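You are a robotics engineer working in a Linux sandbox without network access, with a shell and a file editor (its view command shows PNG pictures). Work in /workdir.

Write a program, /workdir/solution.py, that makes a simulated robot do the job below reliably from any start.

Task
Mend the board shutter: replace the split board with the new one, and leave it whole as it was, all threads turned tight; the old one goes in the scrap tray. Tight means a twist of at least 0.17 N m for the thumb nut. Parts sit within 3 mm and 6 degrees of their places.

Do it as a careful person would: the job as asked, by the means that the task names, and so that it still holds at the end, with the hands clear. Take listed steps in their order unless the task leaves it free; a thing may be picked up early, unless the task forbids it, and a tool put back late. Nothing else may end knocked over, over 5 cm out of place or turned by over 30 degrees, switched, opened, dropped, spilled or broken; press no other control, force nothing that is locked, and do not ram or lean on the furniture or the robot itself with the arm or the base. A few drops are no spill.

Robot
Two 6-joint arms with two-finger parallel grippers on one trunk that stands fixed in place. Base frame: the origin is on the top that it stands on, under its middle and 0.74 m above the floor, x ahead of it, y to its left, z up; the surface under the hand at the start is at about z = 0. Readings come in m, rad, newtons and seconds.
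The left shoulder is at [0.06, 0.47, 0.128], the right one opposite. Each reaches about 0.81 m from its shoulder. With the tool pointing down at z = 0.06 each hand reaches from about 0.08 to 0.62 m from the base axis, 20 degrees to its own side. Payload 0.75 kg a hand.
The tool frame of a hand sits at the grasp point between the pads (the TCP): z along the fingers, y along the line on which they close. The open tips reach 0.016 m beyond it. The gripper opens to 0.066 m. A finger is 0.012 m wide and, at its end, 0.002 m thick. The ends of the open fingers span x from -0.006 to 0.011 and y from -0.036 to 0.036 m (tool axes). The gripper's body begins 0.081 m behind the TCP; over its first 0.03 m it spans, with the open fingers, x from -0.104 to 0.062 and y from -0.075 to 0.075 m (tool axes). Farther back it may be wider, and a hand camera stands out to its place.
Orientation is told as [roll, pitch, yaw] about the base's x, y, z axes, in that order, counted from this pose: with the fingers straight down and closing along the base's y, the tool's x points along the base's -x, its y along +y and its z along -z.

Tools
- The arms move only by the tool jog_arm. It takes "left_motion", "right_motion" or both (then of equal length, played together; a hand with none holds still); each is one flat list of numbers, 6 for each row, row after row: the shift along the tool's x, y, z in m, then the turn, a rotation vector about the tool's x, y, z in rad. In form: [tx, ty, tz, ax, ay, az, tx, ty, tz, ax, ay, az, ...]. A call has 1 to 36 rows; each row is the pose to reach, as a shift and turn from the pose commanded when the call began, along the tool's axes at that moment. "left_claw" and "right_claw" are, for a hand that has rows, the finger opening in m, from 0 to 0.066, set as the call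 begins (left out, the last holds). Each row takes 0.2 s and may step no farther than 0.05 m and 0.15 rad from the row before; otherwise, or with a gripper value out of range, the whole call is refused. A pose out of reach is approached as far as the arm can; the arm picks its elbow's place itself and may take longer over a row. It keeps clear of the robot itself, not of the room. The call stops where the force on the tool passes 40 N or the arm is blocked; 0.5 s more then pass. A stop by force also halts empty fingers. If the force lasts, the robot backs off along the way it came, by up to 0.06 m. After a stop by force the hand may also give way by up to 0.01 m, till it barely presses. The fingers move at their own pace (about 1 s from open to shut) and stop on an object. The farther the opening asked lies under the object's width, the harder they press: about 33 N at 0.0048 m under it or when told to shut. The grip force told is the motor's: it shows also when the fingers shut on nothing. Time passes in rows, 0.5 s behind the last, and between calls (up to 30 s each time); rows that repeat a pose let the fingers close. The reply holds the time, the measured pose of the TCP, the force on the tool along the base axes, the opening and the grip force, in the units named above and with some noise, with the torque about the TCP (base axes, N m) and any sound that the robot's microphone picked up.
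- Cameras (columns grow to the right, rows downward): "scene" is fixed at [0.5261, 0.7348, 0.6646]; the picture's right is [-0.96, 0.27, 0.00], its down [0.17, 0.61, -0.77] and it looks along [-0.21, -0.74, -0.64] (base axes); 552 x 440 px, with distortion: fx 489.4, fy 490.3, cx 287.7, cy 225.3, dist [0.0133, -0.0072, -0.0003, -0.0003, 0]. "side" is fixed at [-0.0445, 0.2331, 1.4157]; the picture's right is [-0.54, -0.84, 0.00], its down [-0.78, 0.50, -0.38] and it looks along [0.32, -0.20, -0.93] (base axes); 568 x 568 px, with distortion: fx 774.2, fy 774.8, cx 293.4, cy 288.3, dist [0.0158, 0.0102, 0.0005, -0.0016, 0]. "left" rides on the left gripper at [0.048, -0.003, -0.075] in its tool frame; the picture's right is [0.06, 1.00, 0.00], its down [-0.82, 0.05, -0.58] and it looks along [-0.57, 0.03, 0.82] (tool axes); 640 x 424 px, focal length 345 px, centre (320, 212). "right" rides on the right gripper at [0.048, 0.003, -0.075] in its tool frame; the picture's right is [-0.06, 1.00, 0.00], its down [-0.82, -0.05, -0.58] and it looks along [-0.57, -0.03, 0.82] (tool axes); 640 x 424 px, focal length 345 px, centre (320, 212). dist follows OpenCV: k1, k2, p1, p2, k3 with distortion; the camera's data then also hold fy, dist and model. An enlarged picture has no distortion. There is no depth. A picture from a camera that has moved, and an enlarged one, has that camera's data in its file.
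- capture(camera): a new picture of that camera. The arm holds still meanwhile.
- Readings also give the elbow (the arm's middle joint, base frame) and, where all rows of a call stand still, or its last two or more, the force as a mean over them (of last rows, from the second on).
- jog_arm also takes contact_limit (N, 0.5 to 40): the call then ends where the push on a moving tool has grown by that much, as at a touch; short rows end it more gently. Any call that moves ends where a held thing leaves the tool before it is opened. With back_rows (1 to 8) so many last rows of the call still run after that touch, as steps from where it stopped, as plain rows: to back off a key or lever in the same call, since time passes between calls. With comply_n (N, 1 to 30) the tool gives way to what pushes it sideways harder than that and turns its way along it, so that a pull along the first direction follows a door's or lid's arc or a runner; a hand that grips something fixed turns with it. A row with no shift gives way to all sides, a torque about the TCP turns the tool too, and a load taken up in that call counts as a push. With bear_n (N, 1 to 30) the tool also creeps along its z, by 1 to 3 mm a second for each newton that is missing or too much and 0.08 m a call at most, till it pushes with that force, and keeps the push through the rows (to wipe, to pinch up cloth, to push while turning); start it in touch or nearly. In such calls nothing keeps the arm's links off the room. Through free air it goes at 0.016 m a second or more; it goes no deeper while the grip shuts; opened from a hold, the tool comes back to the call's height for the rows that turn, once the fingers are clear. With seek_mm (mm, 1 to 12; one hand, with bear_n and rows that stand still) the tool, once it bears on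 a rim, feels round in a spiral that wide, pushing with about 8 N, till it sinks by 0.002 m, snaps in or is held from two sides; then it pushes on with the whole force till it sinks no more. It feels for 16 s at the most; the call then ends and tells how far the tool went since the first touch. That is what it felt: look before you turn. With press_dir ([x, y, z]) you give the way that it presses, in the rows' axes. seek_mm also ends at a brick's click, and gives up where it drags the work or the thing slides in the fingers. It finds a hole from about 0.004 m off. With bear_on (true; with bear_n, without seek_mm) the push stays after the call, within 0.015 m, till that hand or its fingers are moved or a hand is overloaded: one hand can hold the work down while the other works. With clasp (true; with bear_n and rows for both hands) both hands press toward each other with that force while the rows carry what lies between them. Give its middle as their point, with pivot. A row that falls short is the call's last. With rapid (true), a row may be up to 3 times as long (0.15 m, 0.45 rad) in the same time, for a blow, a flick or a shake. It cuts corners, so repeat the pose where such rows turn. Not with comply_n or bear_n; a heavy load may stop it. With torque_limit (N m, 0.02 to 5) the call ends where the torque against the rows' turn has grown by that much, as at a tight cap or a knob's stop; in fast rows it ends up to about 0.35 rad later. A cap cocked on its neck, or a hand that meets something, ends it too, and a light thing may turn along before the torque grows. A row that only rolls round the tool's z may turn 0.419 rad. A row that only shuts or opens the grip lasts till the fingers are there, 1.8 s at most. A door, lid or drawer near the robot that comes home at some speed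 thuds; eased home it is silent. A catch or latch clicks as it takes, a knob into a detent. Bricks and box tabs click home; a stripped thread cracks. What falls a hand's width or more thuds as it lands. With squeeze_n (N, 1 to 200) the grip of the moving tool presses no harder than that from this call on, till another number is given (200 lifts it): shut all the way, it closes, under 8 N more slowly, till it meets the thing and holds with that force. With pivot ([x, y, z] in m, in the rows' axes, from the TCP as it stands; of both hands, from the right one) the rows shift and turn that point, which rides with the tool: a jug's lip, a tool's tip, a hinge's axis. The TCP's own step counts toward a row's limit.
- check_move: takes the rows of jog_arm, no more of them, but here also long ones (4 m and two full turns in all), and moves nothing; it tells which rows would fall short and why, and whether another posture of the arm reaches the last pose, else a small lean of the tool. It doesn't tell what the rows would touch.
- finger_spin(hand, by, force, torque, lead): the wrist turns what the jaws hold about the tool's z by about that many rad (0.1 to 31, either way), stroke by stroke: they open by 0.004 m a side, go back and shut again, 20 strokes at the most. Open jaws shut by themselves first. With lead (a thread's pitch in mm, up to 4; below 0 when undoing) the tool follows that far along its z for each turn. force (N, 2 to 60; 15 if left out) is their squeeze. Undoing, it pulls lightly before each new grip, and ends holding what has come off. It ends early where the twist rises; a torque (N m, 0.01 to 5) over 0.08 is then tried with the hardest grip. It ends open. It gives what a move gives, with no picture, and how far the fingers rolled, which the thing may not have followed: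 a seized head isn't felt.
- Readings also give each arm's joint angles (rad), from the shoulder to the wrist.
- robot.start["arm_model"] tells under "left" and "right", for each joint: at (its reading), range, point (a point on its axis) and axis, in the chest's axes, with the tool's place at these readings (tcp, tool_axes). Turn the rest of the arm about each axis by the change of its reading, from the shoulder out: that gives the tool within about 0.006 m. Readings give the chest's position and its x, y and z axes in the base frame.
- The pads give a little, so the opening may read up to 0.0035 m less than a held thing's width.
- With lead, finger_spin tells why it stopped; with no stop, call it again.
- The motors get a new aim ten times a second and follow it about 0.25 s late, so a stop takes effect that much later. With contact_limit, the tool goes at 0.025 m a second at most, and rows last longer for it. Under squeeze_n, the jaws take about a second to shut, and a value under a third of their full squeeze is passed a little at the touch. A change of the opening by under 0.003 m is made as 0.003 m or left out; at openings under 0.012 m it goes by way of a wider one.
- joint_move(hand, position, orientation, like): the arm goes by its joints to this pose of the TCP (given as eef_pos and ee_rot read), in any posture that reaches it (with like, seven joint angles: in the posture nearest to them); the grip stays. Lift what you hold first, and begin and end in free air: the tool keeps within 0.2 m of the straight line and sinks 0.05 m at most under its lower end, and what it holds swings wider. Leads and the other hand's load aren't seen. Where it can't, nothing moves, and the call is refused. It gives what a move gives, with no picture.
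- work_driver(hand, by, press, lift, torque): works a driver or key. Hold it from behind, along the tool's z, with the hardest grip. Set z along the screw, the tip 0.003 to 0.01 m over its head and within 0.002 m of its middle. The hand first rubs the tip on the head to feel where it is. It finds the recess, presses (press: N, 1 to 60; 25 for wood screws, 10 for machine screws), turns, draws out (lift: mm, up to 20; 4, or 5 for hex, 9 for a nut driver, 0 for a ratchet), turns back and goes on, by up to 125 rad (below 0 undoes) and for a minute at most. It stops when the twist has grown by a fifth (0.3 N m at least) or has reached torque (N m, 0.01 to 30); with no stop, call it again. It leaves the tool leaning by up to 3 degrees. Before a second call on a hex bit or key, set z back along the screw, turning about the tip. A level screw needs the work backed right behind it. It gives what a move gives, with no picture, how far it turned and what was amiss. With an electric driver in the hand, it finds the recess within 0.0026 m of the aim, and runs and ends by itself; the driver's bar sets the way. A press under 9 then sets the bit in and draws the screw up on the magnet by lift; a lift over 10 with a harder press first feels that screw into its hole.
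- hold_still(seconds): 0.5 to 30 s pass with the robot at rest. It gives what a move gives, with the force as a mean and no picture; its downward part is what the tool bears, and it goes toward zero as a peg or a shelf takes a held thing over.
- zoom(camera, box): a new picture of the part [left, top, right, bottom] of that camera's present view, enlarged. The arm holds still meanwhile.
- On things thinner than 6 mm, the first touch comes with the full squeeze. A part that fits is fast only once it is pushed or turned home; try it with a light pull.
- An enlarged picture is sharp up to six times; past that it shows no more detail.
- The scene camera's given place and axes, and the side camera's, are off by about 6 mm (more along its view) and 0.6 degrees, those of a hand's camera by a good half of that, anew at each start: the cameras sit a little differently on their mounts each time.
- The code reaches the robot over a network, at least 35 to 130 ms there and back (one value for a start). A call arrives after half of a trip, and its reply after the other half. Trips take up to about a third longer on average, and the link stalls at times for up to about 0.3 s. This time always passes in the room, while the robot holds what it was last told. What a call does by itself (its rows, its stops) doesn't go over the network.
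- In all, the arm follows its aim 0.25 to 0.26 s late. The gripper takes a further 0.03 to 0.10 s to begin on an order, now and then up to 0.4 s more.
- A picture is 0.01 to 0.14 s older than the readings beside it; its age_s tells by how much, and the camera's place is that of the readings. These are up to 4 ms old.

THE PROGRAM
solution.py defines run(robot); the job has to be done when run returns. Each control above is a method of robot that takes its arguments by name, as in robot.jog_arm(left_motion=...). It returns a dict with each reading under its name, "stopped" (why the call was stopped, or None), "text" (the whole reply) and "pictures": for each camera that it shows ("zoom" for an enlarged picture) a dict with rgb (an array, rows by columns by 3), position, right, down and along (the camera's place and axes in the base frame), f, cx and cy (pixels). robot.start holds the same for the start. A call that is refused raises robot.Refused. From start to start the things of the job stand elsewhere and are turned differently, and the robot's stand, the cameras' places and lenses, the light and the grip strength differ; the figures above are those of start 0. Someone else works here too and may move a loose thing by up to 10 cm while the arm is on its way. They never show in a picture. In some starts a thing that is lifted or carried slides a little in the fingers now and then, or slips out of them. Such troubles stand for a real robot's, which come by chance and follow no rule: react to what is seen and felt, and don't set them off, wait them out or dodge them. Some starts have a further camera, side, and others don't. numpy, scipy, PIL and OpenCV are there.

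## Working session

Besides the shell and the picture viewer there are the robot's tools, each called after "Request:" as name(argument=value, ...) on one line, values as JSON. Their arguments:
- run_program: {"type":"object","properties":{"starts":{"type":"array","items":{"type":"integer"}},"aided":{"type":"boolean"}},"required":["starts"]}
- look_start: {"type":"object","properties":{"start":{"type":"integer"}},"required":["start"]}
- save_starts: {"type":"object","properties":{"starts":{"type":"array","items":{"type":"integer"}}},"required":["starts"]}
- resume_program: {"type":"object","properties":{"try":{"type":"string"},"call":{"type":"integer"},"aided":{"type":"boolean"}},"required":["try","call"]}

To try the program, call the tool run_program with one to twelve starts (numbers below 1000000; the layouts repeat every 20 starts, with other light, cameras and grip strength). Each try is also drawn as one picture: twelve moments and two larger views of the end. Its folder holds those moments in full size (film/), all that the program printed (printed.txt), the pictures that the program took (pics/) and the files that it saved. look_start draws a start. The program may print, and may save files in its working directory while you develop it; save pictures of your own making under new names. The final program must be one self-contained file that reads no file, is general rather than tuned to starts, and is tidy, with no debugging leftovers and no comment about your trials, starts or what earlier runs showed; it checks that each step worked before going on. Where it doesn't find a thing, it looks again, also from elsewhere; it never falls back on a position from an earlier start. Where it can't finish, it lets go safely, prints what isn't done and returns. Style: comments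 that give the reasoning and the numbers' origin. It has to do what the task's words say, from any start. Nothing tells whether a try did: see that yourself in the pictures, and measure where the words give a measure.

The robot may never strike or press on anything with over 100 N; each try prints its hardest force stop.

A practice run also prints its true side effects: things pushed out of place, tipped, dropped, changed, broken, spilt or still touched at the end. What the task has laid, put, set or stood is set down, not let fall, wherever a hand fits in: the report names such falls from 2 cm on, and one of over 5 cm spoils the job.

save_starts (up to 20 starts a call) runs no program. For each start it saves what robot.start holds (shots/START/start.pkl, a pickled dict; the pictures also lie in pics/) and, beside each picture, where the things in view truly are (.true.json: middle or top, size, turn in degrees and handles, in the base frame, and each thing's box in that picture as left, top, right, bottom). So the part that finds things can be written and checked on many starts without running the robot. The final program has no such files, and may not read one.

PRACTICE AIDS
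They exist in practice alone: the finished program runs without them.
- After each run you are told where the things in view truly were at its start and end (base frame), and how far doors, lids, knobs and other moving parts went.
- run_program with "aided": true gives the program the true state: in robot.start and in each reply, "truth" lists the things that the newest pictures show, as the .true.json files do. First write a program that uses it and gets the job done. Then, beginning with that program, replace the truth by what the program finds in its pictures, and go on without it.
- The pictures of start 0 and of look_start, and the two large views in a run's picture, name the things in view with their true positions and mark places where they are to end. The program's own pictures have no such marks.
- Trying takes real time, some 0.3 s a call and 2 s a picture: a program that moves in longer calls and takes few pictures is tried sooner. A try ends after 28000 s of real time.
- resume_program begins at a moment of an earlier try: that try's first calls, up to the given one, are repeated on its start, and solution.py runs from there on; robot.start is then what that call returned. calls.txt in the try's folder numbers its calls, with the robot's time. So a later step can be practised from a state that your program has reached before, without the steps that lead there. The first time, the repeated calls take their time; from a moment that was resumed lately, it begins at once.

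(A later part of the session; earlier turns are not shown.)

```bash
cd /workdir; cat dev/vision.py dev/geom.py
```

```text
from dev.geom import *


# ---------------------------------------------------------------- pictures and edges

def greenness(c):
    return (c[..., 1] - c[..., 0]) / (c[..., 1] + c[..., 0] + 12)


def blueness(c):
    return (c[..., 2] + 3) / (c.sum(-1) + 9)


def brightness(c):
    return np.log(c.sum(-1) / 3 + 12)


def goldness(c):
    return (c[..., 0] - c[..., 2]) / (c[..., 0] + c[..., 2] + 20)


# For each kind of edge: colour measures, one of which falls from the inside to the outside by at least so much
# (a negative number: it rises). Only differences across an edge are used, so a colour cast drops out.
KINDS = {
    'green': [(greenness, 0.05)],
    'paint': [(greenness, 0.05), (brightness, 0.15)],
    'red': [(greenness, -0.12)],
    'bright': [(brightness, 0.12)],
    'pale': [(brightness, 0.05)],
    'dark': [(brightness, -0.2)],
    'rim': [(brightness, -0.15), (brightness, 0.15)],
    'gold': [(goldness, 0.1)],
    'iron': [(blueness, 0.022), (brightness, -0.25), (greenness, -0.045)],
    'steel': [(blueness, 0.03)],
    'worn': [(greenness, 0.04), (brightness, 0.2)],
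}


# The colours that iron and brass can have, with room for a colour cast. Goldness is about 0.15 on iron, 0.4 on
# bare wood and 0.65 on brass; greenness is about 0.05 on the paint, -0.07 on iron and -0.5 on the red tray.
SURFACES = {
    'iron': lambda c: (goldness(c) < 0.28) & (greenness(c) < 0.01) & (c.mean(-1) < 125),
    'gold': lambda c: (goldness(c) > 0.45) & (greenness(c) > -0.35),
}


def contrast(kind, inside, outside):
    """The step between two colours, in units of the least that counts as an edge of this kind."""
    return np.max([(measure(inside) - measure(outside)) / least for measure, least in KINDS[kind]], 0)


class View:
    """One picture, freed of distortion, and where its camera stood."""

    def __init__(self, pic, camera):
        self.camera = camera
        self.f = pic['f']
        self.c = np.array([pic['cx'], pic['cy']]) - 0.5  # pixel centres lie on whole numbers here
        self.img = pic['rgb'].astype(np.float32)
        self.h, self.w = self.img.shape[:2]
        if pic.get('dist') is not None:
            K = [np.array([[self.f, 0, self.c[0]], [0, fy, self.c[1]], [0, 0, 1]]) for fy in (pic.get('fy', self.f), self.f)]
            self.img = cv2.undistort(self.img, K[0], np.array(pic['dist'], float), None, K[1])
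        self.free = np.ones((self.h, self.w), bool)
        self.shows_shutter = self.shows_held = False

    def project(self, Y):
        return Y[..., :2] / np.maximum(Y[..., 2:], 1e-3) * self.f + self.c

    def sees(self, Y, margin=4):
        uv = self.project(Y)
        ok = (Y[..., 2] > 0.02) & (uv > margin).all(-1) & (uv < (self.w - 1 - margin, self.h - 1 - margin)).all(-1)
        ij = np.where(ok[..., None], np.rint(uv), 0).astype(int)
        return ok & self.free[ij[..., 1], ij[..., 0]]

    def sample(self, uv):
        grid = uv.reshape(len(uv), -1, 2).astype(np.float32)
        out = cv2.remap(self.img, grid, None, cv2.INTER_LINEAR, borderMode=cv2.BORDER_REPLICATE)
        return out.reshape(uv.shape[:-1] + (3,))

    def find_edges(self, uv, normal, kinds, reach):
        """Along each normal, the offset in pixels of the nearest good edge of its kind, and whether there is one."""
        n = len(uv)
        s = np.arange(-np.ceil(reach) - 4, np.ceil(reach) + 4.01, 0.5)
        side = np.c_[-normal[:, 1], normal[:, 0]]
        across = uv[:, None] + s[:, None] * normal[:, None]
        colour = self.sample(across[:, :, None] + np.arange(-2, 3)[:, None] * side[:, None, None]).mean(2)
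        fall = np.zeros((n, len(s)))
        for kind in set(kinds):
            c = colour[kinds == kind]
            fall[kinds == kind, 4:-4] = contrast(kind, c[:, :-8], c[:, 8:])
        slope = np.zeros((n, len(s)))
        slope[:, 2:-2] = np.linalg.norm(colour[:, 4:] - colour[:, :-4], axis=2)
        peak = (slope >= np.roll(slope, 1, 1)) & (slope > np.roll(slope, -1, 1)) & (slope > 4) & (np.abs(s) <= reach)
        score = np.where(peak & (fall > 1), np.minimum(fall, 2.5) * np.exp(-(s / reach) ** 2), 0)
        k = np.clip(score.argmax(1), 4, len(s) - 5)
        i = np.arange(n)
        a, b, c = slope[i, k - 1], slope[i, k], slope[i, k + 1]
        fine = 0.25 * (a - c) / np.minimum(a - 2 * b + c, -1e-6)
        return s[k] + np.clip(fine, -0.5, 0.5), score.max(1) > 0


class Edges:
    """Points on a thing's edges: place, direction along the edge, a direction out of the thing, kind and weight."""

    def __init__(self):
        self.rows = []

    def add(self, X, along, out, kind, sigma):
        """One edge. Its points share most of their error (sigma, in m), so together they count as few."""
        self.rows.append((X, np.broadcast_to(along, X.shape), np.broadcast_to(out, X.shape),
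                          np.full(len(X), kind, 'U8'), np.full(len(X), sigma), np.full(len(X), len(self.rows))))

    def line(self, a, b, out, kind, sigma, gap=0.004):
        a, b = np.asarray(a, float), np.asarray(b, float)
        n = max(int(np.linalg.norm(b - a) / gap), 2)
        self.add(a + (b - a) * ((np.arange(n) + 0.5) / n)[:, None], unit(b - a), out, kind, sigma)

    def ring(self, centre, r, kind, sigma, n=12):
        a = 2 * np.pi * (np.arange(n) + 0.5) / n
        out = np.c_[np.cos(a), np.sin(a), 0 * a]
        self.add(np.asarray(centre) + r * out, np.c_[-out[:, 1], out[:, 0], 0 * a], out, kind, sigma)

    def rod(self, eye, a, b, r, kind, sigma, n=24):
        """A cylinder's outline: two lines where the sight grazes it, the far rim of an end that shows and the
        near rim of one that doesn't, which its shadow blurs."""
        a, b = np.asarray(a, float), np.asarray(b, float)
        axis = unit(b - a)
        aside = np.cross(axis, eye - a)
        v = unit(aside)
        u = np.cross(v, axis)
        half = np.arccos(min(r / max(np.linalg.norm(aside), 1e-6), 1))  # of the wall that faces the eye
        for end, way in ((a, -axis), (b, axis)):
            shows = (eye - end) @ way > 0
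            middle, span, count = (np.pi, np.pi - half, n) if shows else (0, half, n // 2)
            if span > 0.3:
                angles = middle + span * (2 * (np.arange(count)[:, None] + 0.5) / count - 1)
                out = np.cos(angles) * u + np.sin(angles) * v
                self.add(end + r * out, np.cross(axis, out), out, kind, sigma if shows else 2.5 * sigma)
        for sign in (-1, 1) if half > 0.3 else ():
            out = np.cos(half) * u + sign * np.sin(half) * v
            self.line(a + r * out, b + r * out, out, kind, 2 * sigma)

    def omit(self, eye, lo, hi):
        """Drop the points so far whose line of sight meets this box, before them or behind."""
        shown = [~blocked(eye, 2 * row[0] - eye, lo, hi) for row in self.rows]
        self.rows = [tuple(column[keep] for column in row) for row, keep in zip(self.rows, shown)]

    def slab(self, eye, f, lo, hi, kind, sigma, bevel, corner=0.003, creases=False):
        """A box seen from above: its top edges against the background or, where a side shows, that side's foot."""
        for axis in (0, 1):
            for sign, at in ((-1, lo[axis]), (1, hi[axis])):
                out = np.eye(3)[axis] * sign
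                a, b = np.array(lo, float), np.array(hi, float)
                a[axis] = b[axis] = at
                a[1 - axis] += corner
                b[1 - axis] -= corner
                front, height = (eye[axis] - at) * sign, eye[2] - hi[2]
                # A rounded edge shows its outline a little inside the sharp corner.
                slant = np.arctan2(abs(front), abs(height))
                inset = bevel * (1 - 1 / (np.cos(slant) + np.sin(slant)))
                side_px = f * (hi[2] - lo[2]) * front / (front ** 2 + height ** 2)
                if side_px < 0.5:
                    shift = inset * (out + [0, 0, 1])
                    self.line([*a[:2], hi[2]] - shift, [*b[:2], hi[2]] - shift, out, kind, sigma)
                else:
                    shift = inset * (out - [0, 0, 1])
                    blurred = 2 if side_px > 4 else 6
                    self.line([*a[:2], lo[2]] - shift, [*b[:2], lo[2]] - shift, out, kind, blurred * sigma)
                    if creases and side_px > 4:
                        shift = 0.3 * bevel * (out + [0, 0, 1])
                        self.line([*a[:2], hi[2]] - shift, [*b[:2], hi[2]] - shift, out, 'bright', 2 * sigma)


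def outline(shape, eye, f):
    edges = Edges()
    shape.outline(edges, eye, f)
    return [np.concatenate(column) for column in zip(*edges.rows)]


def corners(lo, hi):
    return np.stack(np.meshgrid(*zip(lo, hi)), -1).reshape(8, 3)


def blocked(eye, X, lo, hi):
    """Whether the box lo..hi lies between each point X and the eye."""
    d = eye - X
    d = np.where(np.abs(d) < 1e-9, 1e-9, d)
    t0, t1 = (np.asarray(lo) - X) / d, (np.asarray(hi) - X) / d
    return np.maximum(np.minimum(t0, t1).max(1), 0) < np.minimum(np.maximum(t0, t1).min(1), 1)


class Fit:
    """A shape's pose, the information (inverse covariance) of a step in its own axes, and how many of the edge
    points that ought to show were found: their count, their share, and the count of those that fix it in the
    weaker of its two level directions."""

    def __init__(self, T, info, count, share, least):
        self.T, self.info, self.count, self.share, self.least = T, info, count, share, least

    @property
    def merit(self):
        return self.count * self.share ** 2


def match(view, T, shape, screens, reach):
    """Pair the shape's visible edge points, at pose T, with edges in the picture."""
    M = inv(view.camera) @ T
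    eye = inv(M)[:3, 3]
    X, along, out, kinds, sigma, group = outline(shape, eye, view.f)
    Y = apply(M, X)
    ok = view.sees(Y)
    for S, boxes in [(np.eye(4), shape.covers)] + [(inv(s.T) @ T, s.shape.boxes) for s in screens]:
        for lo, hi in boxes:
            ok &= ~blocked(apply(S, eye), apply(S, X), lo, hi)
    X, along, out, kinds, sigma, group, Y = (a[ok] for a in (X, along, out, kinds, sigma, group, Y))
    if len(X) < 6:
        return None
    uv = view.project(Y)
    t = unit(view.project(apply(M, X + 1e-4 * along)) - uv)
    normal = np.c_[t[:, 1], -t[:, 0]]
    normal *= np.sign(((view.project(apply(M, X + 1e-4 * out)) - uv) * normal).sum(1))[:, None]
    d, found = view.find_edges(uv, normal, kinds, reach)
    # An edge is good to 0.3 px plus its model's error, and counts as three independent points at most.
    px = np.hypot(0.3, sigma * view.f / Y[:, 2])
    crowd = np.maximum(np.bincount(group)[group] / 3, 1)
    return (view, X, uv + d[:, None] * normal, normal), (out, found, px, crowd)


def misses(T, view, X, target, normal):
    """By how many pixels each point X misses its edge, followed by the change of that with a step of T."""
    M = inv(view.camera) @ T
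    Y = apply(M, X)
    g = view.f / Y[:, 2:] * np.c_[normal, -(normal * Y[:, :2]).sum(1) / Y[:, 2]] @ M[:3, :3]
    return np.c_[((view.project(Y) - target) * normal).sum(1), g, np.cross(X, g)]


def fit(views, shape, T, prior, screens=(), reach=8, home=None):
    """Refine a shape's pose T by its edges, looking reach pixels far at first. prior is the information of a step
    from home (T, if left out); screens are things that may hide it."""
    home = T if home is None else home
    reaches = [r for r in (40, 25, 15, 8, 4) if r <= reach] + [2.5, 2.5]
    for reach in reaches:
        matches = [pairs for pairs in (match(view, T, shape, screens, reach) for view in views) if pairs]
        if not matches:
            return Fit(home, np.zeros((6, 6)), 0, 0.0, 0)
        out, found, px, crowd = map(np.concatenate, zip(*(facts for _, facts in matches)))
        scale = np.maximum(px, reach / 4)
        for _ in range(4):
            rows = np.concatenate([misses(T, *pairs) for pairs, _ in matches])
            r, J = rows[:, 0], rows[:, 1:]
            w = found / (1 + (r / (1.5 * scale)) ** 2) ** 2 / (scale ** 2 * crowd)
            info = J.T @ (J * w[:, None])
            T = T @ nudge(-np.linalg.solve(info + prior, J.T @ (w * r) + prior @ step_of(inv(home) @ T)))
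    good = found & (np.abs(r) < np.maximum(1.2, 2 * px))
    # A long thing that has slid along itself still matches most of its outline, so each way is judged by itself.
    facing = out[:, :2] ** 2
    shares = (good @ facing + 1) / (facing.sum(0) + 1.5)
    result = Fit(T, info, int(good.sum()), min(good.mean(), 1.15 * shares.min()), (good @ facing).min())
    result.debug = {id(p[0]): (p[0].project(apply(inv(p[0].camera) @ T, p[1])), p[2], g) for (p, _), g in zip(matches, np.split(good, np.cumsum([len(p[1]) for p, _ in matches])))}  # dev
    return result


def best_fit(views, shape, T, prior, screens=(), reach=8, home=None, tries=12):
    """A fit from T and, until one is clearly right, more of them from poses scattered as the prior allows."""
    home = T if home is None else home
    best = fit(views, shape, T, prior, screens, reach, home)
    for step in np.random.default_rng(0).multivariate_normal(np.zeros(6), np.linalg.inv(prior), tries):
        if best.share > 0.85:
            break
        best = max(best, fit(views, shape, home @ nudge(step), prior, screens, reach, home), key=lambda f: f.merit)
    return best


def search(view, shape, centre, radius, screens=(), rolls=(), most=3):
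    """The likeliest poses of a shape whose lowest point is at the centre's height, within radius of it: lying
    level, or rolled by one of these rotation vectors. The picture is laid flat on the plane of the shape's top,
    and the outline is slid and turned over it."""
    size = max(np.hypot(*np.abs(box).max(0)[:2]) for box in shape.boxes)
    cell = max(min(size / 12, 0.003), radius / 120)
    plane = centre[2] + shape.top
    n, pad = int(radius / cell), int(1.5 * size / cell) + 8
    ticks = np.arange(-n - pad, n + pad + 1) * cell
    ground = np.stack(np.meshgrid(centre[0] + ticks, centre[1] + ticks, [plane], indexing='ij'), -1)[:, :, 0]
    Y = apply(inv(view.camera), ground)
    colour = cv2.GaussianBlur(view.sample(view.project(Y)), (3, 3), 0.6)
    eye, seen = view.camera[:3, 3], view.sees(Y)
    for screen in screens:
        for lo, hi in screen.shape.boxes:
            seen[seen] = ~blocked(apply(inv(screen.T), eye), apply(inv(screen.T), ground[seen]), lo, hi)
    seen = cv2.erode(np.uint8(seen), np.ones((5, 5))) > 0
    responses = {}

    def response(kind, k):
        # How much each cell looks like an edge that faces way k of 16; what is hidden counts as a weak maybe.
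        if (kind, k) not in responses:
            d = np.rint(1.6 * np.array([np.cos(k * np.pi / 8), np.sin(k * np.pi / 8)])).astype(int)
            inside = np.roll(colour, d, (0, 1))
            step = contrast(kind, inside, np.roll(colour, -d, (0, 1)))
            if kind in SURFACES:
                step[~SURFACES[kind](inside)] = -1
            step = cv2.dilate(np.float32(np.clip(step / 2, -0.5, 1)), np.ones((2, 2)))
            responses[kind, k] = np.where(seen, step, np.float32(0.2))
        return responses[kind, k]

    def on_plane(X):
        return (eye + (X - eye) * (plane - eye[2]) / (X[:, 2:] - eye[2]) - centre)[:, :2]

    def scores(T):
        X, along, out, kinds = outline(shape, apply(inv(T), eye), 0)[:4]
        spots, along, out = (on_plane(apply(T, X + 1e-4 * d)) for d in (0, along, out))
        normal = (along - spots)[:, ::-1] * (1, -1)
        normal *= np.sign((normal * (out - spots)).sum(1))[:, None]
        offsets = np.clip(np.rint(spots / cell).astype(int) + pad, 0, 2 * pad)
        ways = np.rint(np.arctan2(normal[:, 1], normal[:, 0]) * 8 / np.pi).astype(int) % 16
        some = range(0, len(X), len(X) // 90 + 1)
        total = np.zeros((2 * n + 1,) * 2, np.float32)
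        for i in some:
            a, b = offsets[i]
            total += response(kinds[i], ways[i])[a:a + 2 * n + 1, b:b + 2 * n + 1]
        return total / len(some)

    poses = []
    search.scores = []  # dev
    for roll, period in [((0, 0, 0), shape.period)] + [(roll, 2 * np.pi) for roll in rolls]:
        lying = pose(R=rot(roll))
        lying = raised(lying, -min(apply(lying, corners(*box))[:, 2].min() for box in shape.boxes))
        turned = [flat(*centre, yaw) @ lying for yaw in np.arange(0, period + 1e-9, 1.5 * cell / size)]
        best, which = np.full((2 * n + 1,) * 2, -1.0, np.float32), np.zeros((2 * n + 1,) * 2, int)
        for k, T in enumerate(turned):
            score = scores(T)
            which[score > best] = k
            best = np.maximum(best, score)
        peaks = np.argwhere((best >= cv2.dilate(best, np.ones((7, 7)))) & (best > 0.25))
        for peak in sorted(peaks, key=lambda p: -best[tuple(p)])[:most]:
            poses.append(flat(*(peak - n) * cell) @ turned[which[tuple(peak)]])
            search.scores.append(best[tuple(peak)])  # dev
    return poses


def spread(*sigmas):
    """The information matrix of independent errors of these sizes."""
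    return np.diag(1 / np.array(sigmas, float) ** 2)


def adjoint(T):
    """Carries a step in the axes of T into the axes that T is given in."""
    R, p = T[:3, :3], T[:3, 3]
    A = np.zeros((6, 6))
    A[:3, :3] = A[3:, 3:] = R
    A[:3, 3:] = np.cross(p, R.T).T
    return A


def carried(info, T):
    """Information about a step in the axes of T, told for the axes that T is given in."""
    A = adjoint(inv(T))
    return A.T @ info @ A
import numpy as np
import cv2
from scipy.spatial.transform import Rotation

MM = 0.001
DEG = np.pi / 180
DOWN = np.diag([-1.0, 1.0, -1.0])  # tool axes with the fingers straight down, closing along y


class Trouble(Exception):
    """A step can't be finished."""


class Lost(Exception):
    """A thing has left the fingers, or isn't where it should be; it has to be taken up anew."""


# ---------------------------------------------------------------- rigid poses (4 x 4 matrices)

def pose(p=(0, 0, 0), R=None):
    T = np.eye(4)
    T[:3, 3] = p
    if R is not None:
        T[:3, :3] = R
    return T


def rot(w):
    return Rotation.from_rotvec(np.array(w, float)).as_matrix()


def rotvec(R):
    return Rotation.from_matrix(R).as_rotvec()


def flat(x, y, z=0.0, yaw=0.0):
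    return pose((x, y, z), rot((0, 0, yaw)))


def inv(T):
    return pose(-T[:3, :3].T @ T[:3, 3], T[:3, :3].T)


def apply(T, X):
    return np.asarray(X, float) @ T[:3, :3].T + T[:3, 3]


def nudge(v):
    """The pose of a six-number step: shift, then rotation vector."""
    return pose(v[:3], rot(v[3:]))


def step_of(T):
    return np.r_[T[:3, 3], rotvec(T[:3, :3])]


def yaw_of(T):
    return np.arctan2(T[1, 0], T[0, 0])


def tilt_of(T):
    return np.arccos(np.clip(T[2, 2], -1, 1))


def levelled(T):
    return flat(*T[:3, 3], yaw_of(T))


def near(A, B, shift, turn):
    """Whether two poses differ by less than this shift and this turn."""
    step = step_of(inv(A) @ B)
    return np.linalg.norm(step[:3]) < shift and np.linalg.norm(step[3:]) < turn


def unit(v):
    v = np.asarray(v, float)
    return v / np.maximum(np.linalg.norm(v, axis=-1, keepdims=True), 1e-12)


def wrap(a, period=2 * np.pi):
    return (a + period / 2) % period - period / 2


def tool_at(x, y, z, yaw=0.0):
    return flat(x, y, z, yaw) @ pose(R=DOWN)


def heading(H):
    """The yaw of a tool that points down."""
    return yaw_of(H @ pose(R=DOWN))


def lean_of(H):
    """The angle between a tool's fingers and straight down."""
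    return np.pi - tilt_of(H)


def raised(T, by):
    return pose((0, 0, by)) @ T


def backed(H, by):
    return H @ pose((0, 0, -by))


def between(start, end, stride):
    """Poses along the straight way, stride apart and turning by 0.11 rad at most (a row may turn 0.15)."""
    step = step_of(inv(start) @ end)
    n = int(max(np.linalg.norm(step[:3]) / stride, np.linalg.norm(step[3:]) / 0.11)) + 1
    return [start @ nudge(step * (i + 1) / n) for i in range(n)]
```

```bash
cd /workdir; cat dev/link_dev.py dev/run_dev.py dev/off.py dev/tools.py; cat mk; cat rep.py; cat ed.py; ls; ls runs 2>/dev/null | tail -30
```

```text
from dev.geom import *
import pickle, time, os
np.set_printoptions(suppress=True,linewidth=220)
def mm(v,d=1): return np.round(np.asarray(v)*1e3,d)
class Link:
    def __init__(s,robot):
        s.robot=robot; s.last=dict(robot.start); s.n=0; s.log=[]; s.out=open('out.txt','w'); s.shots=0
    def call(s,name,**k):
        r=getattr(s.robot,name)(**k); s.n+=1
        s.last.update(r)
        pics={c:{a:b for a,b in p.items() if a!='rgb'} for c,p in r.get('pictures',{}).items()}
        s.log.append((name,k,{a:b for a,b in dict(s.last,pictures=pics).items() if a not in('arm_model','text')}))
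        extra=[l for l in r['text'].split('\n') if 'ound' in l or 'heard' in l]
        if r['stopped'] or extra: s.say('   !',name,r['stopped'],*extra)
        return r
    def say(s,*a): print(s.n,'t%.0f'%s.last['time'],*a,file=s.out,flush=True)
    def show(s,view,fits,tag):
        im=(np.clip((view.img/255)**0.7,0,1)*255).astype(np.uint8)[:,:,::-1].copy()
        for F in fits:
            if not hasattr(F,'debug'): continue
            if id(view) not in F.debug: continue
            for u,ok in zip(F.debug[id(view)][0],F.debug[id(view)][2]):
                cv2.circle(im,tuple(int(x) for x in u*16),18,(255,255,0) if ok else (0,0,255),-1,cv2.LINE_AA,4)
        os.makedirs('ov',exist_ok=True); s.shots+=1
        cv2.imwrite('ov_%03d_%s.jpg'%(s.n,tag.replace(' ','_')),im,[cv2.IMWRITE_JPEG_QUALITY,85])
    def note(s,**k):
        if s.log: s.log[-1][2].update(k)
    def save(s): pickle.dump(s.log,open('log.pkl','wb'))
from dev.job import *
import traceback, json
def run(robot):
    cfg=json.load(open('/workdir/dev/cfg.json'))
    job=None; done=0
    key='/workdir/ck/%.2f_%.4f.pkl'
    def name(r): return key%(r['time'],r['left_eef_pos'][0]+r['right_eef_pos'][1]+r['left_wrist_force'][0])
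    def things(): return [job.frame,job.old,job.new,job.tray,job.dish,job.rests]+job.straps+job.nuts
    if robot.start['time']>1:
        import glob
        files=[f for f in glob.glob('/workdir/ck/*.pkl') if abs(float(os.path.basename(f).split('_')[0])-robot.start['time'])<0.35]
        print(files); st=pickle.load(open(cfg.get('ck') or max(files,key=os.path.getmtime),'rb')); done=st['done']
        robot.start.update(arm_model=st['start']['arm_model']); robot.start['pictures']=dict(st['start']['pictures'])
        job=Job(robot); job.link.n=st['n']
        for a,s in zip(job.arms,st['arms']):
            a.chain.__dict__.update(s.pop('chain')); a.__dict__.update(s)
        for t,s in zip(things(),st['things']): t.T=s['T']; t.turned=s['turned']; t.tight=s['tight']
        job.new.spot=st['things'][2]['spot']
    else: job=Job(robot)
    def keep(k):
        st=dict(done=k,n=job.link.n,start=dict(arm_model=robot.start['arm_model'],pictures={c:0 for c in robot.start['pictures']}),
            arms=[{k:v for k,v in a.__dict__.items() if k not in('link','chain','held','grasp','drive')}|{'chain':dict(a.chain.__dict__)} for a in job.arms],
            things=[dict(T=t.T,turned=t.turned,tight=t.tight,spot=t.spot) for t in things()])
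        pickle.dump(st,open(name(job.link.last),'wb'))
    try:
        for k,(what,step,*args) in enumerate(job.steps()):
            if k<done: continue
            if k>=cfg['until']: break
            if k: keep(k)
            job.link.say('=====',k,what,'cpu %.0f'%time.process_time())
            step(*args)
        for arm in job.arms: job.withdraw(arm)
        print('done at',job.link.last['time'])
    except Exception as e:
        job.link.say(traceback.format_exc()); print('FAILED',what,repr(e))
    finally:
        job.link.save()
"""offline helpers"""
from dev.job import *
from dev.tools import load2, hand_view, draw
from mont import mont
import pickle,time,io
class FakeRobot:
    def __init__(s,n): s.start=pickle.load(open(f'/workdir/shots/{n%20}/start.pkl','rb'))
def bench(n,y0):
    import os; cwd=os.getcwd(); os.chdir('/tmp/dry'); job=Job(FakeRobot(n)); os.chdir(cwd)
    job.link.say=lambda *a: print(*a); job.link.show=lambda *a: None
    for a in job.arms: a.base=inv(flat(0.3,y0))
    job.frame.T=np.eye(4)
    for t in [job.old]+job.straps+job.nuts: t.T=t.place
    job.tray.T=flat(.17,.235,.012); job.dish.T=flat(0,-.31,.012); job.rests.T=flat(0,.325,.012); job.new.T=job.new.spot=flat(.171,-.22,.024)
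    return job
import pickle
from dev.vision import *
from mont import mont
def draw(view,fits,scale=1.5,gain=1.0):
    im=cv2.resize((np.clip((view.img/255)**0.7*gain,0,1)*255).astype(np.uint8)[:,:,::-1],None,fx=scale,fy=scale,interpolation=cv2.INTER_CUBIC)
    for F in fits:
        if not hasattr(F,'debug'): continue
        if id(view) not in F.debug: continue
        for u,ok in zip(F.debug[id(view)][0],F.debug[id(view)][2]):
            cv2.circle(im,tuple(int(x) for x in ((u+.5)*scale-.5)*16),20,(255,255,0) if ok else (0,0,255),-1,cv2.LINE_AA,4)
    return im
def read_pose(r,h): return pose(r[h+'_eef_pos'],Rotation.from_euler('xyz',r[h+'_ee_rot']).as_matrix()@DOWN)
def cam_pose(p):
    u,_,vt=np.linalg.svd(np.c_[p['right'],p['down'],p['along']]); return pose(p['position'],u@vt)
def load(run):
    log=pickle.load(open(f'runs/{run}/log.pkl','rb')); out={}
    for i,(n,k,r) in enumerate(log):
        if i and r['pictures'] and 'cam' in r: out[i]=(list(r['pictures'].values())[0],r['cam'],r,k)
    return out
def ortho_img(pic,C,z,x0,x1,y0,y1,res,grid=.01,gain=1.):
    v=View(pic,C); X,Y=np.meshgrid(np.arange(x0,x1,res),np.arange(y1,y0,-res))
    uv=v.project(apply(inv(C),np.stack([X,Y,0*X+z],-1)))
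    im=cv2.remap(v.img,uv.astype(np.float32),None,cv2.INTER_CUBIC); im=(np.clip(np.maximum(im/255,0)**.7*gain,0,1)*255).astype(np.uint8)[:,:,::-1].copy()
    o=im.copy()
    for x in np.arange(np.ceil(x0/grid),x1/grid):
        u=int(round((x*grid-x0)/res)); cv2.line(o,(u,0),(u,9999),(255,255,0),1)
        if x%2==0: cv2.putText(im,'%d'%round(x*grid*1e3),(u-10,12),0,.4,(255,255,255))
    for y in np.arange(np.ceil(y0/grid),y1/grid):
        u=int(round((y1-y*grid)/res)); cv2.line(o,(0,u),(9999,u),(255,255,0),1)
        if y%2==0: cv2.putText(im,'%d'%round(y*grid*1e3),(0,u+4),0,.4,(255,255,255))
    return cv2.addWeighted(im,.8,o,.2,0)

from dev.arm import *
def hand_view(D,i):
    p,C,r,k=D[i]; v=View(p,C); a=Arm.__new__(Arm); a.mount=inv(r['tool'])@C
    class L: last=r
    a.link=L; a.side=k['camera']; a.mask_fingers(v); return v
np.set_printoptions(suppress=True,linewidth=200)
def mm(v,d=1): return np.round(np.asarray(v)*1e3,d)
def sig(F,prior): return mm(np.sqrt(np.diag(np.linalg.inv(F.info+prior))),2)
import glob
def load2(run):
    """call number -> (picture, camera pose, reply, args) for the hand pictures of a run"""
    log=pickle.load(open(f'runs/{run}/log.pkl','rb')); out={}
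    files=sorted(f for f in glob.glob(f'runs/{run}/pics/*.png') if not f.split('/')[-1].startswith('000'))
    k=0
    for i,(n,a,r) in enumerate(log):
        for c,p in r['pictures'].items():
            f=files[k]; k+=1
            assert c in f,(c,f)
            if 'cam' in r: out[i+1]=(Lazy(p,f),r['cam'],r,a)
    return out,log
class Lazy(dict):
    def __init__(s,p,f): dict.__init__(s,p); s.f=f
    def __missing__(s,k): return cv2.imread(s.f)[:,:,::-1]
python3 build.py ${1:-dev}
"""Short report of the runs that match a glob: oddities only."""
import sys,re,glob,numpy as np
def arr(s): return np.array(s.split(),float)
for d in sorted(glob.glob('runs/'+sys.argv[1]+'*'),key=lambda d:(d[:8],int(d.split('start')[-1].split('_')[0]))):
    try: L=open(d+'/out.txt').read().split('\n')
    except Exception: print(d,'no log'); continue
    print('#####',d,open(d+'/printed.txt').read().strip()[-150:])
    tries={}
    for l in L:
        odd=False
        if m:=re.search(r'confirm .*? (\d\.\d\d) (\d+) change \[(.*?)\]',l): odd=float(m[1])<.72 or np.abs(arr(m[3])[:3]).max()>3.5
        elif m:=re.search(r'hold .*? (\d\.\d\d) (\d+) change \[(.*?)\]',l): odd=float(m[1])<.72 or np.abs(arr(m[3])[:3]).max()>2 or abs(arr(m[3])[4])>45
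        elif m:=re.search(r'fix \w+ (\d\.\d\d) (\d+) px (\S+) surprise \[(.*?)\]',l): odd=(float(m[1])<.7 and int(m[2])>20) or (np.abs(arr(m[4])).max()>2.5 and float(m[3])<15)
        elif m:=re.search(r'PRESSED (.*?) (\d+) \[',l): tries[m[1]]=tries.get(m[1],0)+1
        elif '   !' in l: odd='torque grew' not in l
        elif re.search(r'LOST|NOT |NO |Trouble|Error|ODD',l): odd=True
        if odd: print(l[:int(sys.argv[2]) if len(sys.argv)>2 else 190])
    print('presses',list(tries.values()))
def ed(f,*pairs):
    p='/workdir/dev/'+f+'.py'; t=open(p).read()
    for a,b in zip(pairs[::2],pairs[1::2]):
        if isinstance(a,tuple):
            assert t.count(a[0])==1,(f,a[0],t.count(a[0])); i=t.index(a[0]); j=t.index(a[1],i) if a[1] else len(t); t=t[:i]+b+t[j:]
        else:
            assert t.count(a)==1,(f,a,t.count(a)); t=t.replace(a,b)
    open(p,'w').write(t)
build.py
ck
dev
dev_v1
dev_v2
ed.py
mk
mont.py
pics
rep.py
runs
shots
solution.py
solution_v1.py
solution_v2.py
start0
v
013_start10
013_start11
013_start2
013_start3
013_start4
013_start5
013_start6
013_start7
013_start8
013_start9
014_start2
014_start4
014_start5
014_start7
015_start12
016_start4
017_start4
018_start4
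019_start13
019_start14
019_start15
019_start16
019_start17
019_start18
019_start19
019_start20
019_start21
019_start22
019_start23
019_start24
```

```bash
cd /workdir; python3 rep.py 019 170 | head -150
```

```text
##### runs/019_start13 done at 1112.8
167 t421   hold far left nut 1.00 36 change [-2.6 -0.1  1.6 -0.2  3.3  0. ] hold [  3.2  -0.1 -20.1   0.2   3.3  -0. ] gap 0.0227
242 t557   confirm new board 1.00 113 change [ 4.1  0.3 -1.3  0.1 -6.2  0.4] at [ 172.8 -220.8   25.3    4.7    3.1   -0.5]
presses [1, 1, 1, 1, 1, 2, 1]
##### runs/019_start14 done at 1054.2
presses [1, 1, 1, 1, 1, 2, 1]
##### runs/019_start15 done at 1079.9
225 t523   fix left 0.65 83 px 5.5 surprise [-0.1 -0.2 -0.7] [-0.7 -0.5 -0.1] at [-0.2 25.8 66.3]
presses [1, 1, 2, 1, 1, 1, 1]
##### runs/019_start16 done at 1088.2
238 t537   confirm new board 0.86 101 change [ 0.1 -9.6 -1.9 -0.2 -6.5  3.3] at [ 171.3 -219.3   25.8    4.6   10.    -1.2]
437 t885   hold far right nut 0.94 32 change [ 0.   0.   1.9  2.4 61.6 -0. ] hold [ -0.8  -0.3 -22.2  -1.9  63.6   0. ] gap 0.0222
438 t885   hold far right nut 0.59 20 change [  1.    0.3  -2.2  -2.2 -62.9   0. ] hold [ -1.1  -0.  -20.    0.3   0.8   0. ] gap 0.0222
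449 t898   hold far right nut 0.67 22 change [  0.4   0.1  -0.8   2.6 -42.5   0. ] hold [ -0.9  -0.1 -20.8   0.3   1.6   0. ] gap 0.0222
450 t898   hold far right nut 0.60 21 change [  0.9   0.2  -1.9  -1.3 -69.7   0. ] hold [ -1.   -0.  -20.4   0.6   0.4   0. ] gap 0.0222
presses [1, 1, 1, 1, 2, 2, 1]
##### runs/019_start17 done at 1079.8
233 t556   confirm new board 1.00 115 change [-2.8 -5.8  0.8 -5.  -0.6 -5.1] at [ 169.1 -222.8   24.4   -0.8    5.2   -6.5]
presses [1, 1, 1, 1, 1, 1, 1]
##### runs/019_start18 done at 1373.4
162 t412   hold far left nut 0.18 6 change [ 0.4 -0.1  0.1 -0.  -0.  -0.1] hold [ -1.4  -0.1 -17.4   0.   -0.    0.1] gap 0.0222
162 t412   hold far left nut 1.00 35 change [ 1.6 -0.  11.6  2.7  0.4 -0. ] hold [ -2.6  -0.1 -28.9  -2.7   0.4   0. ] gap 0.0222
163 t414    ! jog_arm stopped in row 7 (left hand): the force on the tool passed its limit at 42 N (the readings are from after the stop); the commanded pose is now the m
164 t414   hold far left nut 0.30 10 change [  3.1  -0.1 -10.6  -2.4  -1.   -0. ] hold [ -5.7  -0.1 -18.3  -0.4  -0.6   0. ] gap 0.0222
164 t414   hold far left nut 0.57 20 change [  3.4  -0.1  -5.2 -10.7 -22.4  -0. ] hold [ -5.6   0.  -23.8   7.9 -22.    0. ] gap 0.0222
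165 t418    ! jog_arm stopped in row 5 (left hand): the force on the tool passed its limit at 43 N (the readings are from after the stop); the commanded pose is now the m
166 t418    ! jog_arm stopped in row 3 (left hand): the force on the tool passed its limit at 41 N (the readings are from after the stop); the commanded pose is now the m
167 t420    ! jog_arm stopped in row 3 (left hand): the force on the tool passed its limit at 42 N (the readings are from after the stop); the commanded pose is now the m
168 t421    ! jog_arm stopped in row 3 (left hand): the held thing left the tool; the commanded pose is now the measured one
174 t429   fix left 0.17 23 px 5.8 surprise [-0.3 -2.  -0.2] [-0.3  0.3 -7.2] at [ 76.5  59.2 111.6]
174 t429   confirm far left nut 0.00 0 change [0. 0. 0. 0. 0. 0.] at [71.8 58.3 46.4  0.   0.  -1.8]
174 t429 NOT CONFIRMED far left nut
176 t433   fix left 0.47 90 px 4.6 surprise [-0.1  1.7 -0. ] [ 0.4  1.3 -0.7] at [-28.3  69.  216.9]
178 t437   fix left 0.37 70 px 3.2 surprise [-0.1  0.1 -0.2] [ 0.1  0.1 -0.5] at [-26.6  97.  217. ]
180 t440   fix left 0.09 73 px 3.1 surprise [ 0.4 -0.   0.2] [-0.5 -0.9  0.6] at [ 21.6 110.7 224.4]
183 t453   fix left 0.15 22 px 3.3 surprise [-1.   0.1 -0.5] [0.8 1.9 0.7] at [ 66.2 102.4 111.4]
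220 t540   fix left 0.09 47 px 3.1 surprise [1.  0.1 0.1] [-0.1 -1.   2.4] at [ 72.2  60.6 101.5]
231 t558   fix left 0.12 57 px 5.8 surprise [ 1.3  0.3 -2. ] [-0.4  4.5  5. ] at [-32.  104.3  95.1]
238 t569   hold left strap 0.92 88 change [ -2.1   0.    1.2   1.6 -22.9   0. ] hold [ 34.9  -0.  -15.3  -1.6 -22.9  -0. ] gap 0.0295
250 t594   fix right 0.51 43 px 15.5 surprise [-5.2  5.3 -1.1] [-0.7  0.9 14.1] at [ -31.3 -105.7   94.6]
250 t594   fix right 0.59 52 px 24.2 surprise [-7.9  8.2  4.4] [  1.6 -13.2  15.5] at [ -31.3 -105.7   94.6]
250 t594   confirm right strap 0.59 91 change [  6.1  -4.4   6.6   7.  -43.2 -13.5] at [   6.1 -109.4   50.6    7.   -43.2  -13.5]
252 t599   fix right 0.62 125 px 16.8 surprise [-3.3  4.  -0.1] [ 0.4  2.2 14.3] at [ -97.9 -145.8  219.3]
254 t604   fix right 0.51 145 px 5.2 surprise [-0.1  0.3 -0.7] [ 1.9 -0.6 -0.3] at [-100.2  -64.4  219.8]
258 t631   fix right 0.65 64 px 4.2 surprise [-0.  -0.3 -0.9] [-0.2  2.1  0.9] at [ -33.4 -111.6  100.8]
258 t631   confirm right strap 0.65 62 change [  0.8  -2.6  -3.   -7.7 -13.3   3.2] at [  -0.7 -105.6   45.1  187.4   -5.    -2.8]
266 t659   fix right 0.65 53 px 3.9 surprise [ 0.4 -0.7  0.1] [-0.8  2.   0.2] at [ -30.9 -105.4   95. ]
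287 t699   fix left 0.77 162 px 11.2 surprise [ 2.4 -3.9  3.2] [-4.9 15.7  1.4] at [ 0.4 26.1 94.6]
297 t720   hold split board 0.36 76 change [ 0.6 -0.  -0.2 -2.4 -1.2 -0.3] hold [  -27.4    -0.    -23.8    -5.2     5.5 -1570.5] gap 0.0542
297 t720   hold split board 0.41 75 change [ 1.  -0.  -0.3 -2.9 -3.3 -0.2] hold [  -27.8     0.    -23.8    -3.2     4.3 -1570.7] gap 0.0542
307 t743   confirm new board 0.52 59 change [ 7.7  2.  -3.  22.5 10.8  9. ] at [ 175.4 -206.1   25.    27.9   25.9    5.4]
380 t875   fix left 0.38 54 px 4.4 surprise [-0.1 -0.8 -0.2] [-1.1  1.8 -0.1] at [ 67.6  58.8 108.9]
presses [1, 1, 1, 7, 1, 1, 1]
##### runs/019_start19 done at 1067.4
231 t540   confirm new board 1.00 111 change [10.2  4.2 -0.2  0.5 -9.6  4.5] at [ 172.7 -219.1   25.6   -1.3    4.6    2.8]
240 t558   hold new board 0.79 63 change [  0.1  -0.    1.9  -0.3 -52.9  -0.2] hold [ -24.1   -0.   -21.4  -44.2  -44.3 1569.2] gap 0.0544
355 t760   hold near left nut 0.40 14 change [ 4.  -0.   0.5  0.3 -0.6 -0. ] hold [ -4.1  -0.  -18.3  -0.3  -0.6   0. ] gap 0.022
355 t760   hold near left nut 1.00 35 change [  0.3  -0.   12.3   4.  -23.2   0. ] hold [ -0.2  -0.  -30.1  -4.  -23.2  -0. ] gap 0.022
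357 t762   hold near left nut 0.29 10 change [  3.4  -0.1 -11.3  -4.   23.   -0. ] hold [ -4.1  -0.  -18.7   0.   -0.3   0. ] gap 0.022
358 t762   hold near left nut 0.29 7 change [ -0.9  -0.1 -11.9  -6.9  19.6  -0. ] hold [  0.1  -0.1 -17.8  -0.   -0.1   0. ] gap 0.022
presses [1, 1, 1, 1, 1, 1, 1]
##### runs/019_start20 done at 1105.8
183 t448    ! jog_arm stopped in row 11 (left hand): the held thing left the tool; the commanded pose is now the measured one
183 t448 LOST left strap the fingers are 0 mm apart
220 t530   fix right 0.54 45 px 5.4 surprise [0.2 0.7 0.2] [0.3 0.3 0.5] at [ -32.4 -104.2   82.7]
presses [1, 1, 1, 1, 2, 1, 1]
##### runs/019_start21 done at 1105.8
231 t552   confirm new board 1.00 112 change [ 4.9 -2.5 -3.8  0.5 -2.6 -1. ] at [ 169.4 -221.3   23.9    3.1   15.4   -3.7]
presses [1, 1, 1, 2, 1, 1, 1]
##### runs/019_start22 done at 1120.4
137 t346   fix left 1.00 105 px 5.0 surprise [0.3 2.6 0.7] [-1.5 -0.7 -0.1] at [ 69.7 106.  110.9]
211 t501   hold right strap 0.98 92 change [ 0.3 -0.1  2.5  1.9  3.   0.5] hold [ 32.3  -0.1 -13.7  -0.5   2.3  -2.4] gap 0.0296
241 t563   confirm new board 0.97 114 change [-3.9 -7.9 -1.2  1.3  2.   2.6] at [ 171.1 -219.    24.8   -3.     0.3   -1. ]
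presses [1, 1, 1, 1, 2, 2, 1]
##### runs/019_start23 FAILED fit and tighten the near right nut Trouble('the right arm does not reach [0.126 0.059 0.101]')
255 t580   hold new board 0.45 42 change [ -0.5   0.2   1.   -0.6 -10.2   6.8] hold [ -24.     0.3  -19.6   -5.6   -6.1 1564.1] gap 0.0546
255 t580   hold new board 0.53 55 change [  4.1   0.2   0.9 -12.8  19.5  15.7] hold [ -28.9    0.6  -18.8   27.2    7.5 1555.1] gap 0.0546
257 t586    ! jog_arm stopped in row 6 (right hand): the force on the tool passed its limit at 40 N (the readings are from after the stop); the commanded pose is now the 
260 t589   hold new board 0.08 9 change [ 0.   0.   0.8 -0.3 59.7 -0.5] hold [ -25.1   -0.1  -17.6   49.    49.  1570.8] gap 0.0559
260 t589   hold new board 0.15 12 change [  -0.4    0.1   -2.8   -0.2 -100.5   -2.1] hold [ -23.4   -0.   -18.   -77.   -76.8 1571.6] gap 0.0559
271 t603   hold new board 0.04 4 change [-0.4  0.1  0.4 -0.4 -6.9  0.9] hold [ -24.2    0.1  -19.    -3.3   -3.4 1570. ] gap 0.0553
271 t603   hold new board 0.15 32 change [   0.3   -0.1   -1.     1.5 -260.2    5.6] hold [ -22.2    0.   -23.5 -203.5 -200.6 1555.8] gap 0.0553
277 t611   hold new board 0.01 1 change [-0.4  0.1  0.4 -0.4 -4.9  0.5] hold [ -24.2    0.   -18.9   -1.7   -1.8 1570.4] gap 0.0553
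277 t611   hold new board 0.15 31 change [   0.2    0.1   -1.4   -0.3 -241.2    1.7] hold [ -22.3    0.1  -22.7 -187.2 -187.2 1561.1] gap 0.0553
284 t620   hold new board 0.03 3 change [ 0.  -0.   1.1 -0.7 57.9  0.6] hold [ -25.1   -0.1  -18.    47.9   47.3 1569.8] gap 0.0551
284 t620   hold new board 0.15 32 change [   0.1    0.1   -1.3   -0.2 -224.9    1.1] hold [ -22.5    0.   -22.4 -174.6 -174.3 1562.7] gap 0.0551
293 t631   hold new board 0.03 3 change [-0.1 -0.1  1.1 -0.6 49.1  1.1] hold [ -24.9   -0.1  -18.3   40.8   40.4 1569.5] gap 0.0551
293 t631   hold new board 0.15 29 change [  -0.    -0.    -1.1    0.9 -201.1    4.2] hold [ -22.7    0.   -22.1 -156.7 -154.7 1561. ] gap 0.0551
304 t645   hold new board 0.04 5 change [ 0.  -0.1  1.2 -1.6 60.   1.3] hold [ -25.1   -0.1  -18.1   50.2   48.2 1569. ] gap 0.0549
304 t645   hold new board 0.15 29 change [  -0.1   -0.    -1.     0.9 -183.4    3.8] hold [ -22.8    0.   -21.7 -142.8 -140.9 1562.4] gap 0.0549
311 t654   hold new board 0.08 8 change [ 0.  -0.   1.4 -0.7 55.   1.8] hold [ -25.    -0.   -18.4   45.6   45.  1568.6] gap 0.0549
311 t654   hold new board 0.15 33 change [  -0.     0.3   -1.9   -3.1 -198.6   -3.2] hold [ -22.7    0.2  -21.2 -151.8 -156.  1568.6] gap 0.0549
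322 t668   hold new board 0.05 5 change [-0.  -0.   1.1 -1.4 54.6  1.3] hold [ -25.    -0.   -18.1   45.8   44.2 1569.1] gap 0.0547
322 t668   hold new board 0.15 32 change [  -0.2    0.1   -1.4   -1.  -172.2    1.4] hold [ -22.9    0.1  -21.1 -132.6 -133.5 1565.4] gap 0.0547
333 t682   hold new board 0.04 4 change [-0.4  0.1  0.8 -0.4 -4.7  1.2] hold [ -24.2    0.   -19.2   -1.5   -1.6 1569.7] gap 0.0547
333 t682   hold new board 0.15 30 change [  -0.2   -0.    -1.     0.9 -148.9    3.1] hold [ -23.1    0.   -20.9 -115.7 -113.8 1564.7] gap 0.0547
340 t691   hold new board 0.04 4 change [-0.4 -0.1  1.  -0.3  0.1  1.7] hold [ -24.3   -0.1  -19.3    2.1    2.2 1569.2] gap 0.0547
340 t691   hold new board 0.15 34 change [  -0.2    0.    -1.1    0.2 -143.7    2.6] hold [ -23.1    0.   -20.7 -111.1 -110.2 1565.5] gap 0.0547
351 t705   hold new board 0.03 3 change [-0.4  0.1  0.8 -0.4 -6.2  1.2] hold [ -24.2    0.1  -19.3   -2.7   -2.8 1569.7] gap 0.0546
351 t705   hold new board 0.15 31 change [  -0.3   -0.    -1.     0.7 -129.7    2.4] hold [ -23.2    0.   -20.5 -100.6  -98.9 1566.2] gap 0.0546
358 t714   hold new board 0.08 7 change [-0.4 -0.   0.7 -0.3 -2.8  1.2] hold [ -24.2   -0.   -19.1   -0.1   -0.1 1569.7] gap 0.0546
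358 t714   hold new board 0.15 31 change [  -0.3   -0.    -0.9    0.8 -119.1    2.5] hold [ -23.3   -0.   -20.3  -92.3  -90.5 1566.5] gap 0.0546
369 t727   hold new board 0.14 15 change [-0.1 -0.   1.2 -0.1 58.8  3.6] hold [ -25.     0.   -18.1   48.1   48.4 1566.8] gap 0.0546
369 t727   hold new board 0.18 47 change [-3.8  0.1  1.1 -0.6 76.1 16.2] hold [ -21.3    0.5  -17.5   62.    61.5 1553.9] gap 0.0546
380 t741   hold new board 0.18 46 change [-0.4  0.1  0.7 -0.3 59.7 15.9] hold [ -24.6    0.4  -17.5   48.9   48.8 1554.5] gap 0.0544
380 t741   hold new board 0.18 43 change [-3.6 -0.1  0.2  5.6 74.5 12.1] hold [ -21.5    0.1  -16.7   55.9   65.2 1558. ] gap 0.0544
392 t762   hold new board 0.15 35 change [ -0.4  -0.2   0.1  -0.1 -54.9  10.3] hold [ -23.8    0.   -19.8  -41.2  -40.8 1560.3] gap 0.0544
392 t762   hold new board 0.18 44 change [-2.7 -0.3 -0.5  7.2 79.9 10.2] hold [ -22.5   -0.1  -15.9   58.8   70.7 1559.8] gap 0.0544
398 t770   confirm new board 0.06 89 change [  0.8  -0.   -0.4  -2.3   0.1 -29.6] at [ 170.2 -220.6   23.8   -2.3    0.1  -27.4]
398 t770 NOT CONFIRMED new board
456 t880    ! jog_arm stopped in row 10 (left hand): the held thing left the tool; the commanded pose is now the measured one
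456 t880 LOST left strap the fingers are 0 mm apart
486 t942   confirm left strap 0.26 50 change [  7.   -4.8   3.4  -0.2  -1.7 -43.3] at [  6.6  99.9  47.4  -0.2  -1.7 -43.3]
486 t942 NOT CONFIRMED left strap
515 t1001   confirm left strap 0.51 48 change [  1.1  -1.4   3.7   0.9 -11.9   2.2] at [  1.1 103.6  47.7   0.9 -11.9   2.2]
515 t1001 NOT CONFIRMED left strap
550 t1067   confirm far left nut 0.00 0 change [0. 0. 0. 0. 0. 0.] at [71.  59.7 43.5  2.9 -0.8 -0.2]
659 t1300   confirm far right nut 0.92 48 change [ 8.8  1.3 -1.   0.3  5.3 -0. ] at [ 81.  -58.8  42.    0.2   5.7  -1.9]
711 t1412   confirm near right nut 0.00 0 change [0. 0. 0. 0. 0. 0.] at [-71.3 -60.1  43.2  -1.2  -1.3  -0.5]
734 t1475   confirm near right nut 0.21 8 change [-0.4 -2.8 -1.4 -0.9 -0.5 -0. ] at [106.4  56.1  31.1 -15.4 631.2  44.9]
757 t1537   confirm near right nut 0.00 0 change [0. 0. 0. 0. 0. 0.] at [ 189.    27.6   38.2 -862.4  867.4 1386.7]
780 t1602   fix right 0.59 26 px 6.1 surprise [ 0.8 -0.2 -1. ] [-3.4  0.4 -1.9] at [149.8  19.3  80. ]
780 t1602   confirm near right nut 0.11 4 change [-3.1  0.6 -2.8 -0.2 -0.7 -0. ] at [ 149.1   28.3   31.7 -850.9  844.5 1406.1]
    raise Trouble('the %s arm does not reach %s' % (self.side, np.round(H[:3, 3], 3)))
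<run_path>.Trouble: the right arm does not reach [0.126 0.059 0.101]
presses [16, 1, 3, 1, 1, 1]
##### runs/019_start24 done at 1081.2
25 t70   fix right 0.87 123 px 11.1 surprise [-1.9 -3.1 -3.1] [  2.8 -12.4   9.4] at [ -71.  -108.4  103.9]
31 t78    ! jog_arm stopped in row 5 (right hand): the arm was blocked (hand on something outside); the commanded pose is now the measured one
244 t541   hold split board 0.64 77 change [ 0.3  0.   0.   0.1 -2.5 -0.7] hold [  -26.7     0.1   -18.      0.8    -0.4 -1569.1] gap 0.0541
244 t541   hold split board 0.64 77 change [ 0.3  0.   0.  -2.2 -2.6 -0.7] hold [  -26.7     0.1   -18.      2.6     1.3 -1569.1] gap 0.0541
255 t566   confirm new board 1.00 113 change [ 3.  -5.3 -3.1 -1.7 -5.8  1.4] at [ 172.6 -219.4   25.8    3.     4.9   -2.6]
presses [1, 1, 1, 1, 1, 1, 1]
```

```bash
cd /workdir; python3 rep.py 014 170 | head -80; python3 rep.py 013 150 | grep -E "####|LOST|ODD|NOT" | head -50
```

```text
##### runs/014_start2 done at 1343.3
129 t341    ! jog_arm stopped in row 8 (left hand): the held thing left the tool; the commanded pose is now the measured one
129 t341 LOST near left nut the fingers are 0 mm apart
146 t378    ! jog_arm stopped in row 8 (left hand): the held thing left the tool; the commanded pose is now the measured one
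146 t378 LOST near left nut the fingers are 0 mm apart
248 t633    ! jog_arm stopped in row 9 (left hand): the held thing left the tool; the commanded pose is now the measured one
248 t633 LOST left strap the fingers are 0 mm apart
321 t790   confirm new board 1.00 115 change [ 3.6 -0.5  0.   5.3  1.2 -2.6] at [ 170.6 -218.7   24.7   -5.    -0.9   -6. ]
presses [1, 1, 1, 1, 1, 2, 1]
##### runs/014_start4 done at 1099.0
97 t245   fix left 0.98 131 px 12.7 surprise [ 0.4  3.3 -0.5] [2.3 0.1 5.6] at [-69.3 108.3 100.3]
237 t547   confirm new board 1.00 115 change [ 4.8 -3.7 -2.3 -6.4 -6.1  1.1] at [ 172.1 -221.    25.2   -1.8    7.    -2.6]
presses [1, 1, 1, 1, 1, 2, 2]
##### runs/014_start5 done at 1186.0
138 t350   fix left 0.62 35 px 7.0 surprise [ 0.2 -3.3  0.1] [0.5 1.4 0. ] at [ 73.1 106.  112.4]
180 t450   fix left 0.68 25 px 7.1 surprise [ 1.7 -0.7  2.1] [-0.9 -1.3  1.7] at [-65.6 296.3 218.4]
211 t504    ! jog_arm stopped in row 8 (right hand): the held thing left the tool; the commanded pose is now the measured one
211 t504 LOST right strap the fingers are 0 mm apart
215 t510   fix right 0.67 61 px 7.2 surprise [ 0.3  0.2 -0.3] [-1.4  1.1  0.3] at [ -63.2 -187.9  220.1]
251 t594   hold split board 0.92 70 change [ -0.1   0.1   0.4  -0.  -67.2  -2.5] hold [  -24.5     0.    -19.4    52.8   -52.8 -1567.6] gap 0.0542
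264 t626   confirm new board 1.00 114 change [ 3.8  3.5 -1.  -7.   2.4  1.7] at [ 170.  -222.    24.4   -0.1    6.3    0.4]
490 t1069   fix right 0.09 162 px 3.8 surprise [0.2 0.2 0.5] [-0.9  0.6  0.1] at [-69.7 -60.4 105.4]
presses [1, 1, 1, 1, 1, 1, 1]
##### runs/014_start7 done at 1138.4
242 t550   confirm new board 0.98 116 change [ 0.  -4.5  0.4 -9.6 -2.5 -1.7] at [ 171.9 -219.3   25.6   -4.4    3.     0.7]
presses [1, 1, 3, 2, 1, 1, 1]
##### runs/013_start0 done at 990.6
##### runs/013_start1 done at 1118.4
##### runs/013_start2 done at 1092.8
##### runs/013_start3 done at 1024.6
##### runs/013_start4 FAILED fit the left strap Trouble('the left strap is nowhere to be seen')
323 t647 NOT IN PLACE left strap
##### runs/013_start5 FAILED take off the left strap Trouble('the left strap is nowhere to be seen')
195 t452 LOST the left strap is not in the fingers
##### runs/013_start6 done at 1023.2
##### runs/013_start7 done at 1086.7
181 t416 LOST the left strap is not in the fingers
232 t498 LOST the split board is not in the fingers
##### runs/013_start8 done at 1067.5
##### runs/013_start9 done at 1055.5
##### runs/013_start10 done at 1090.1
##### runs/013_start11 done at 1025.8
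```

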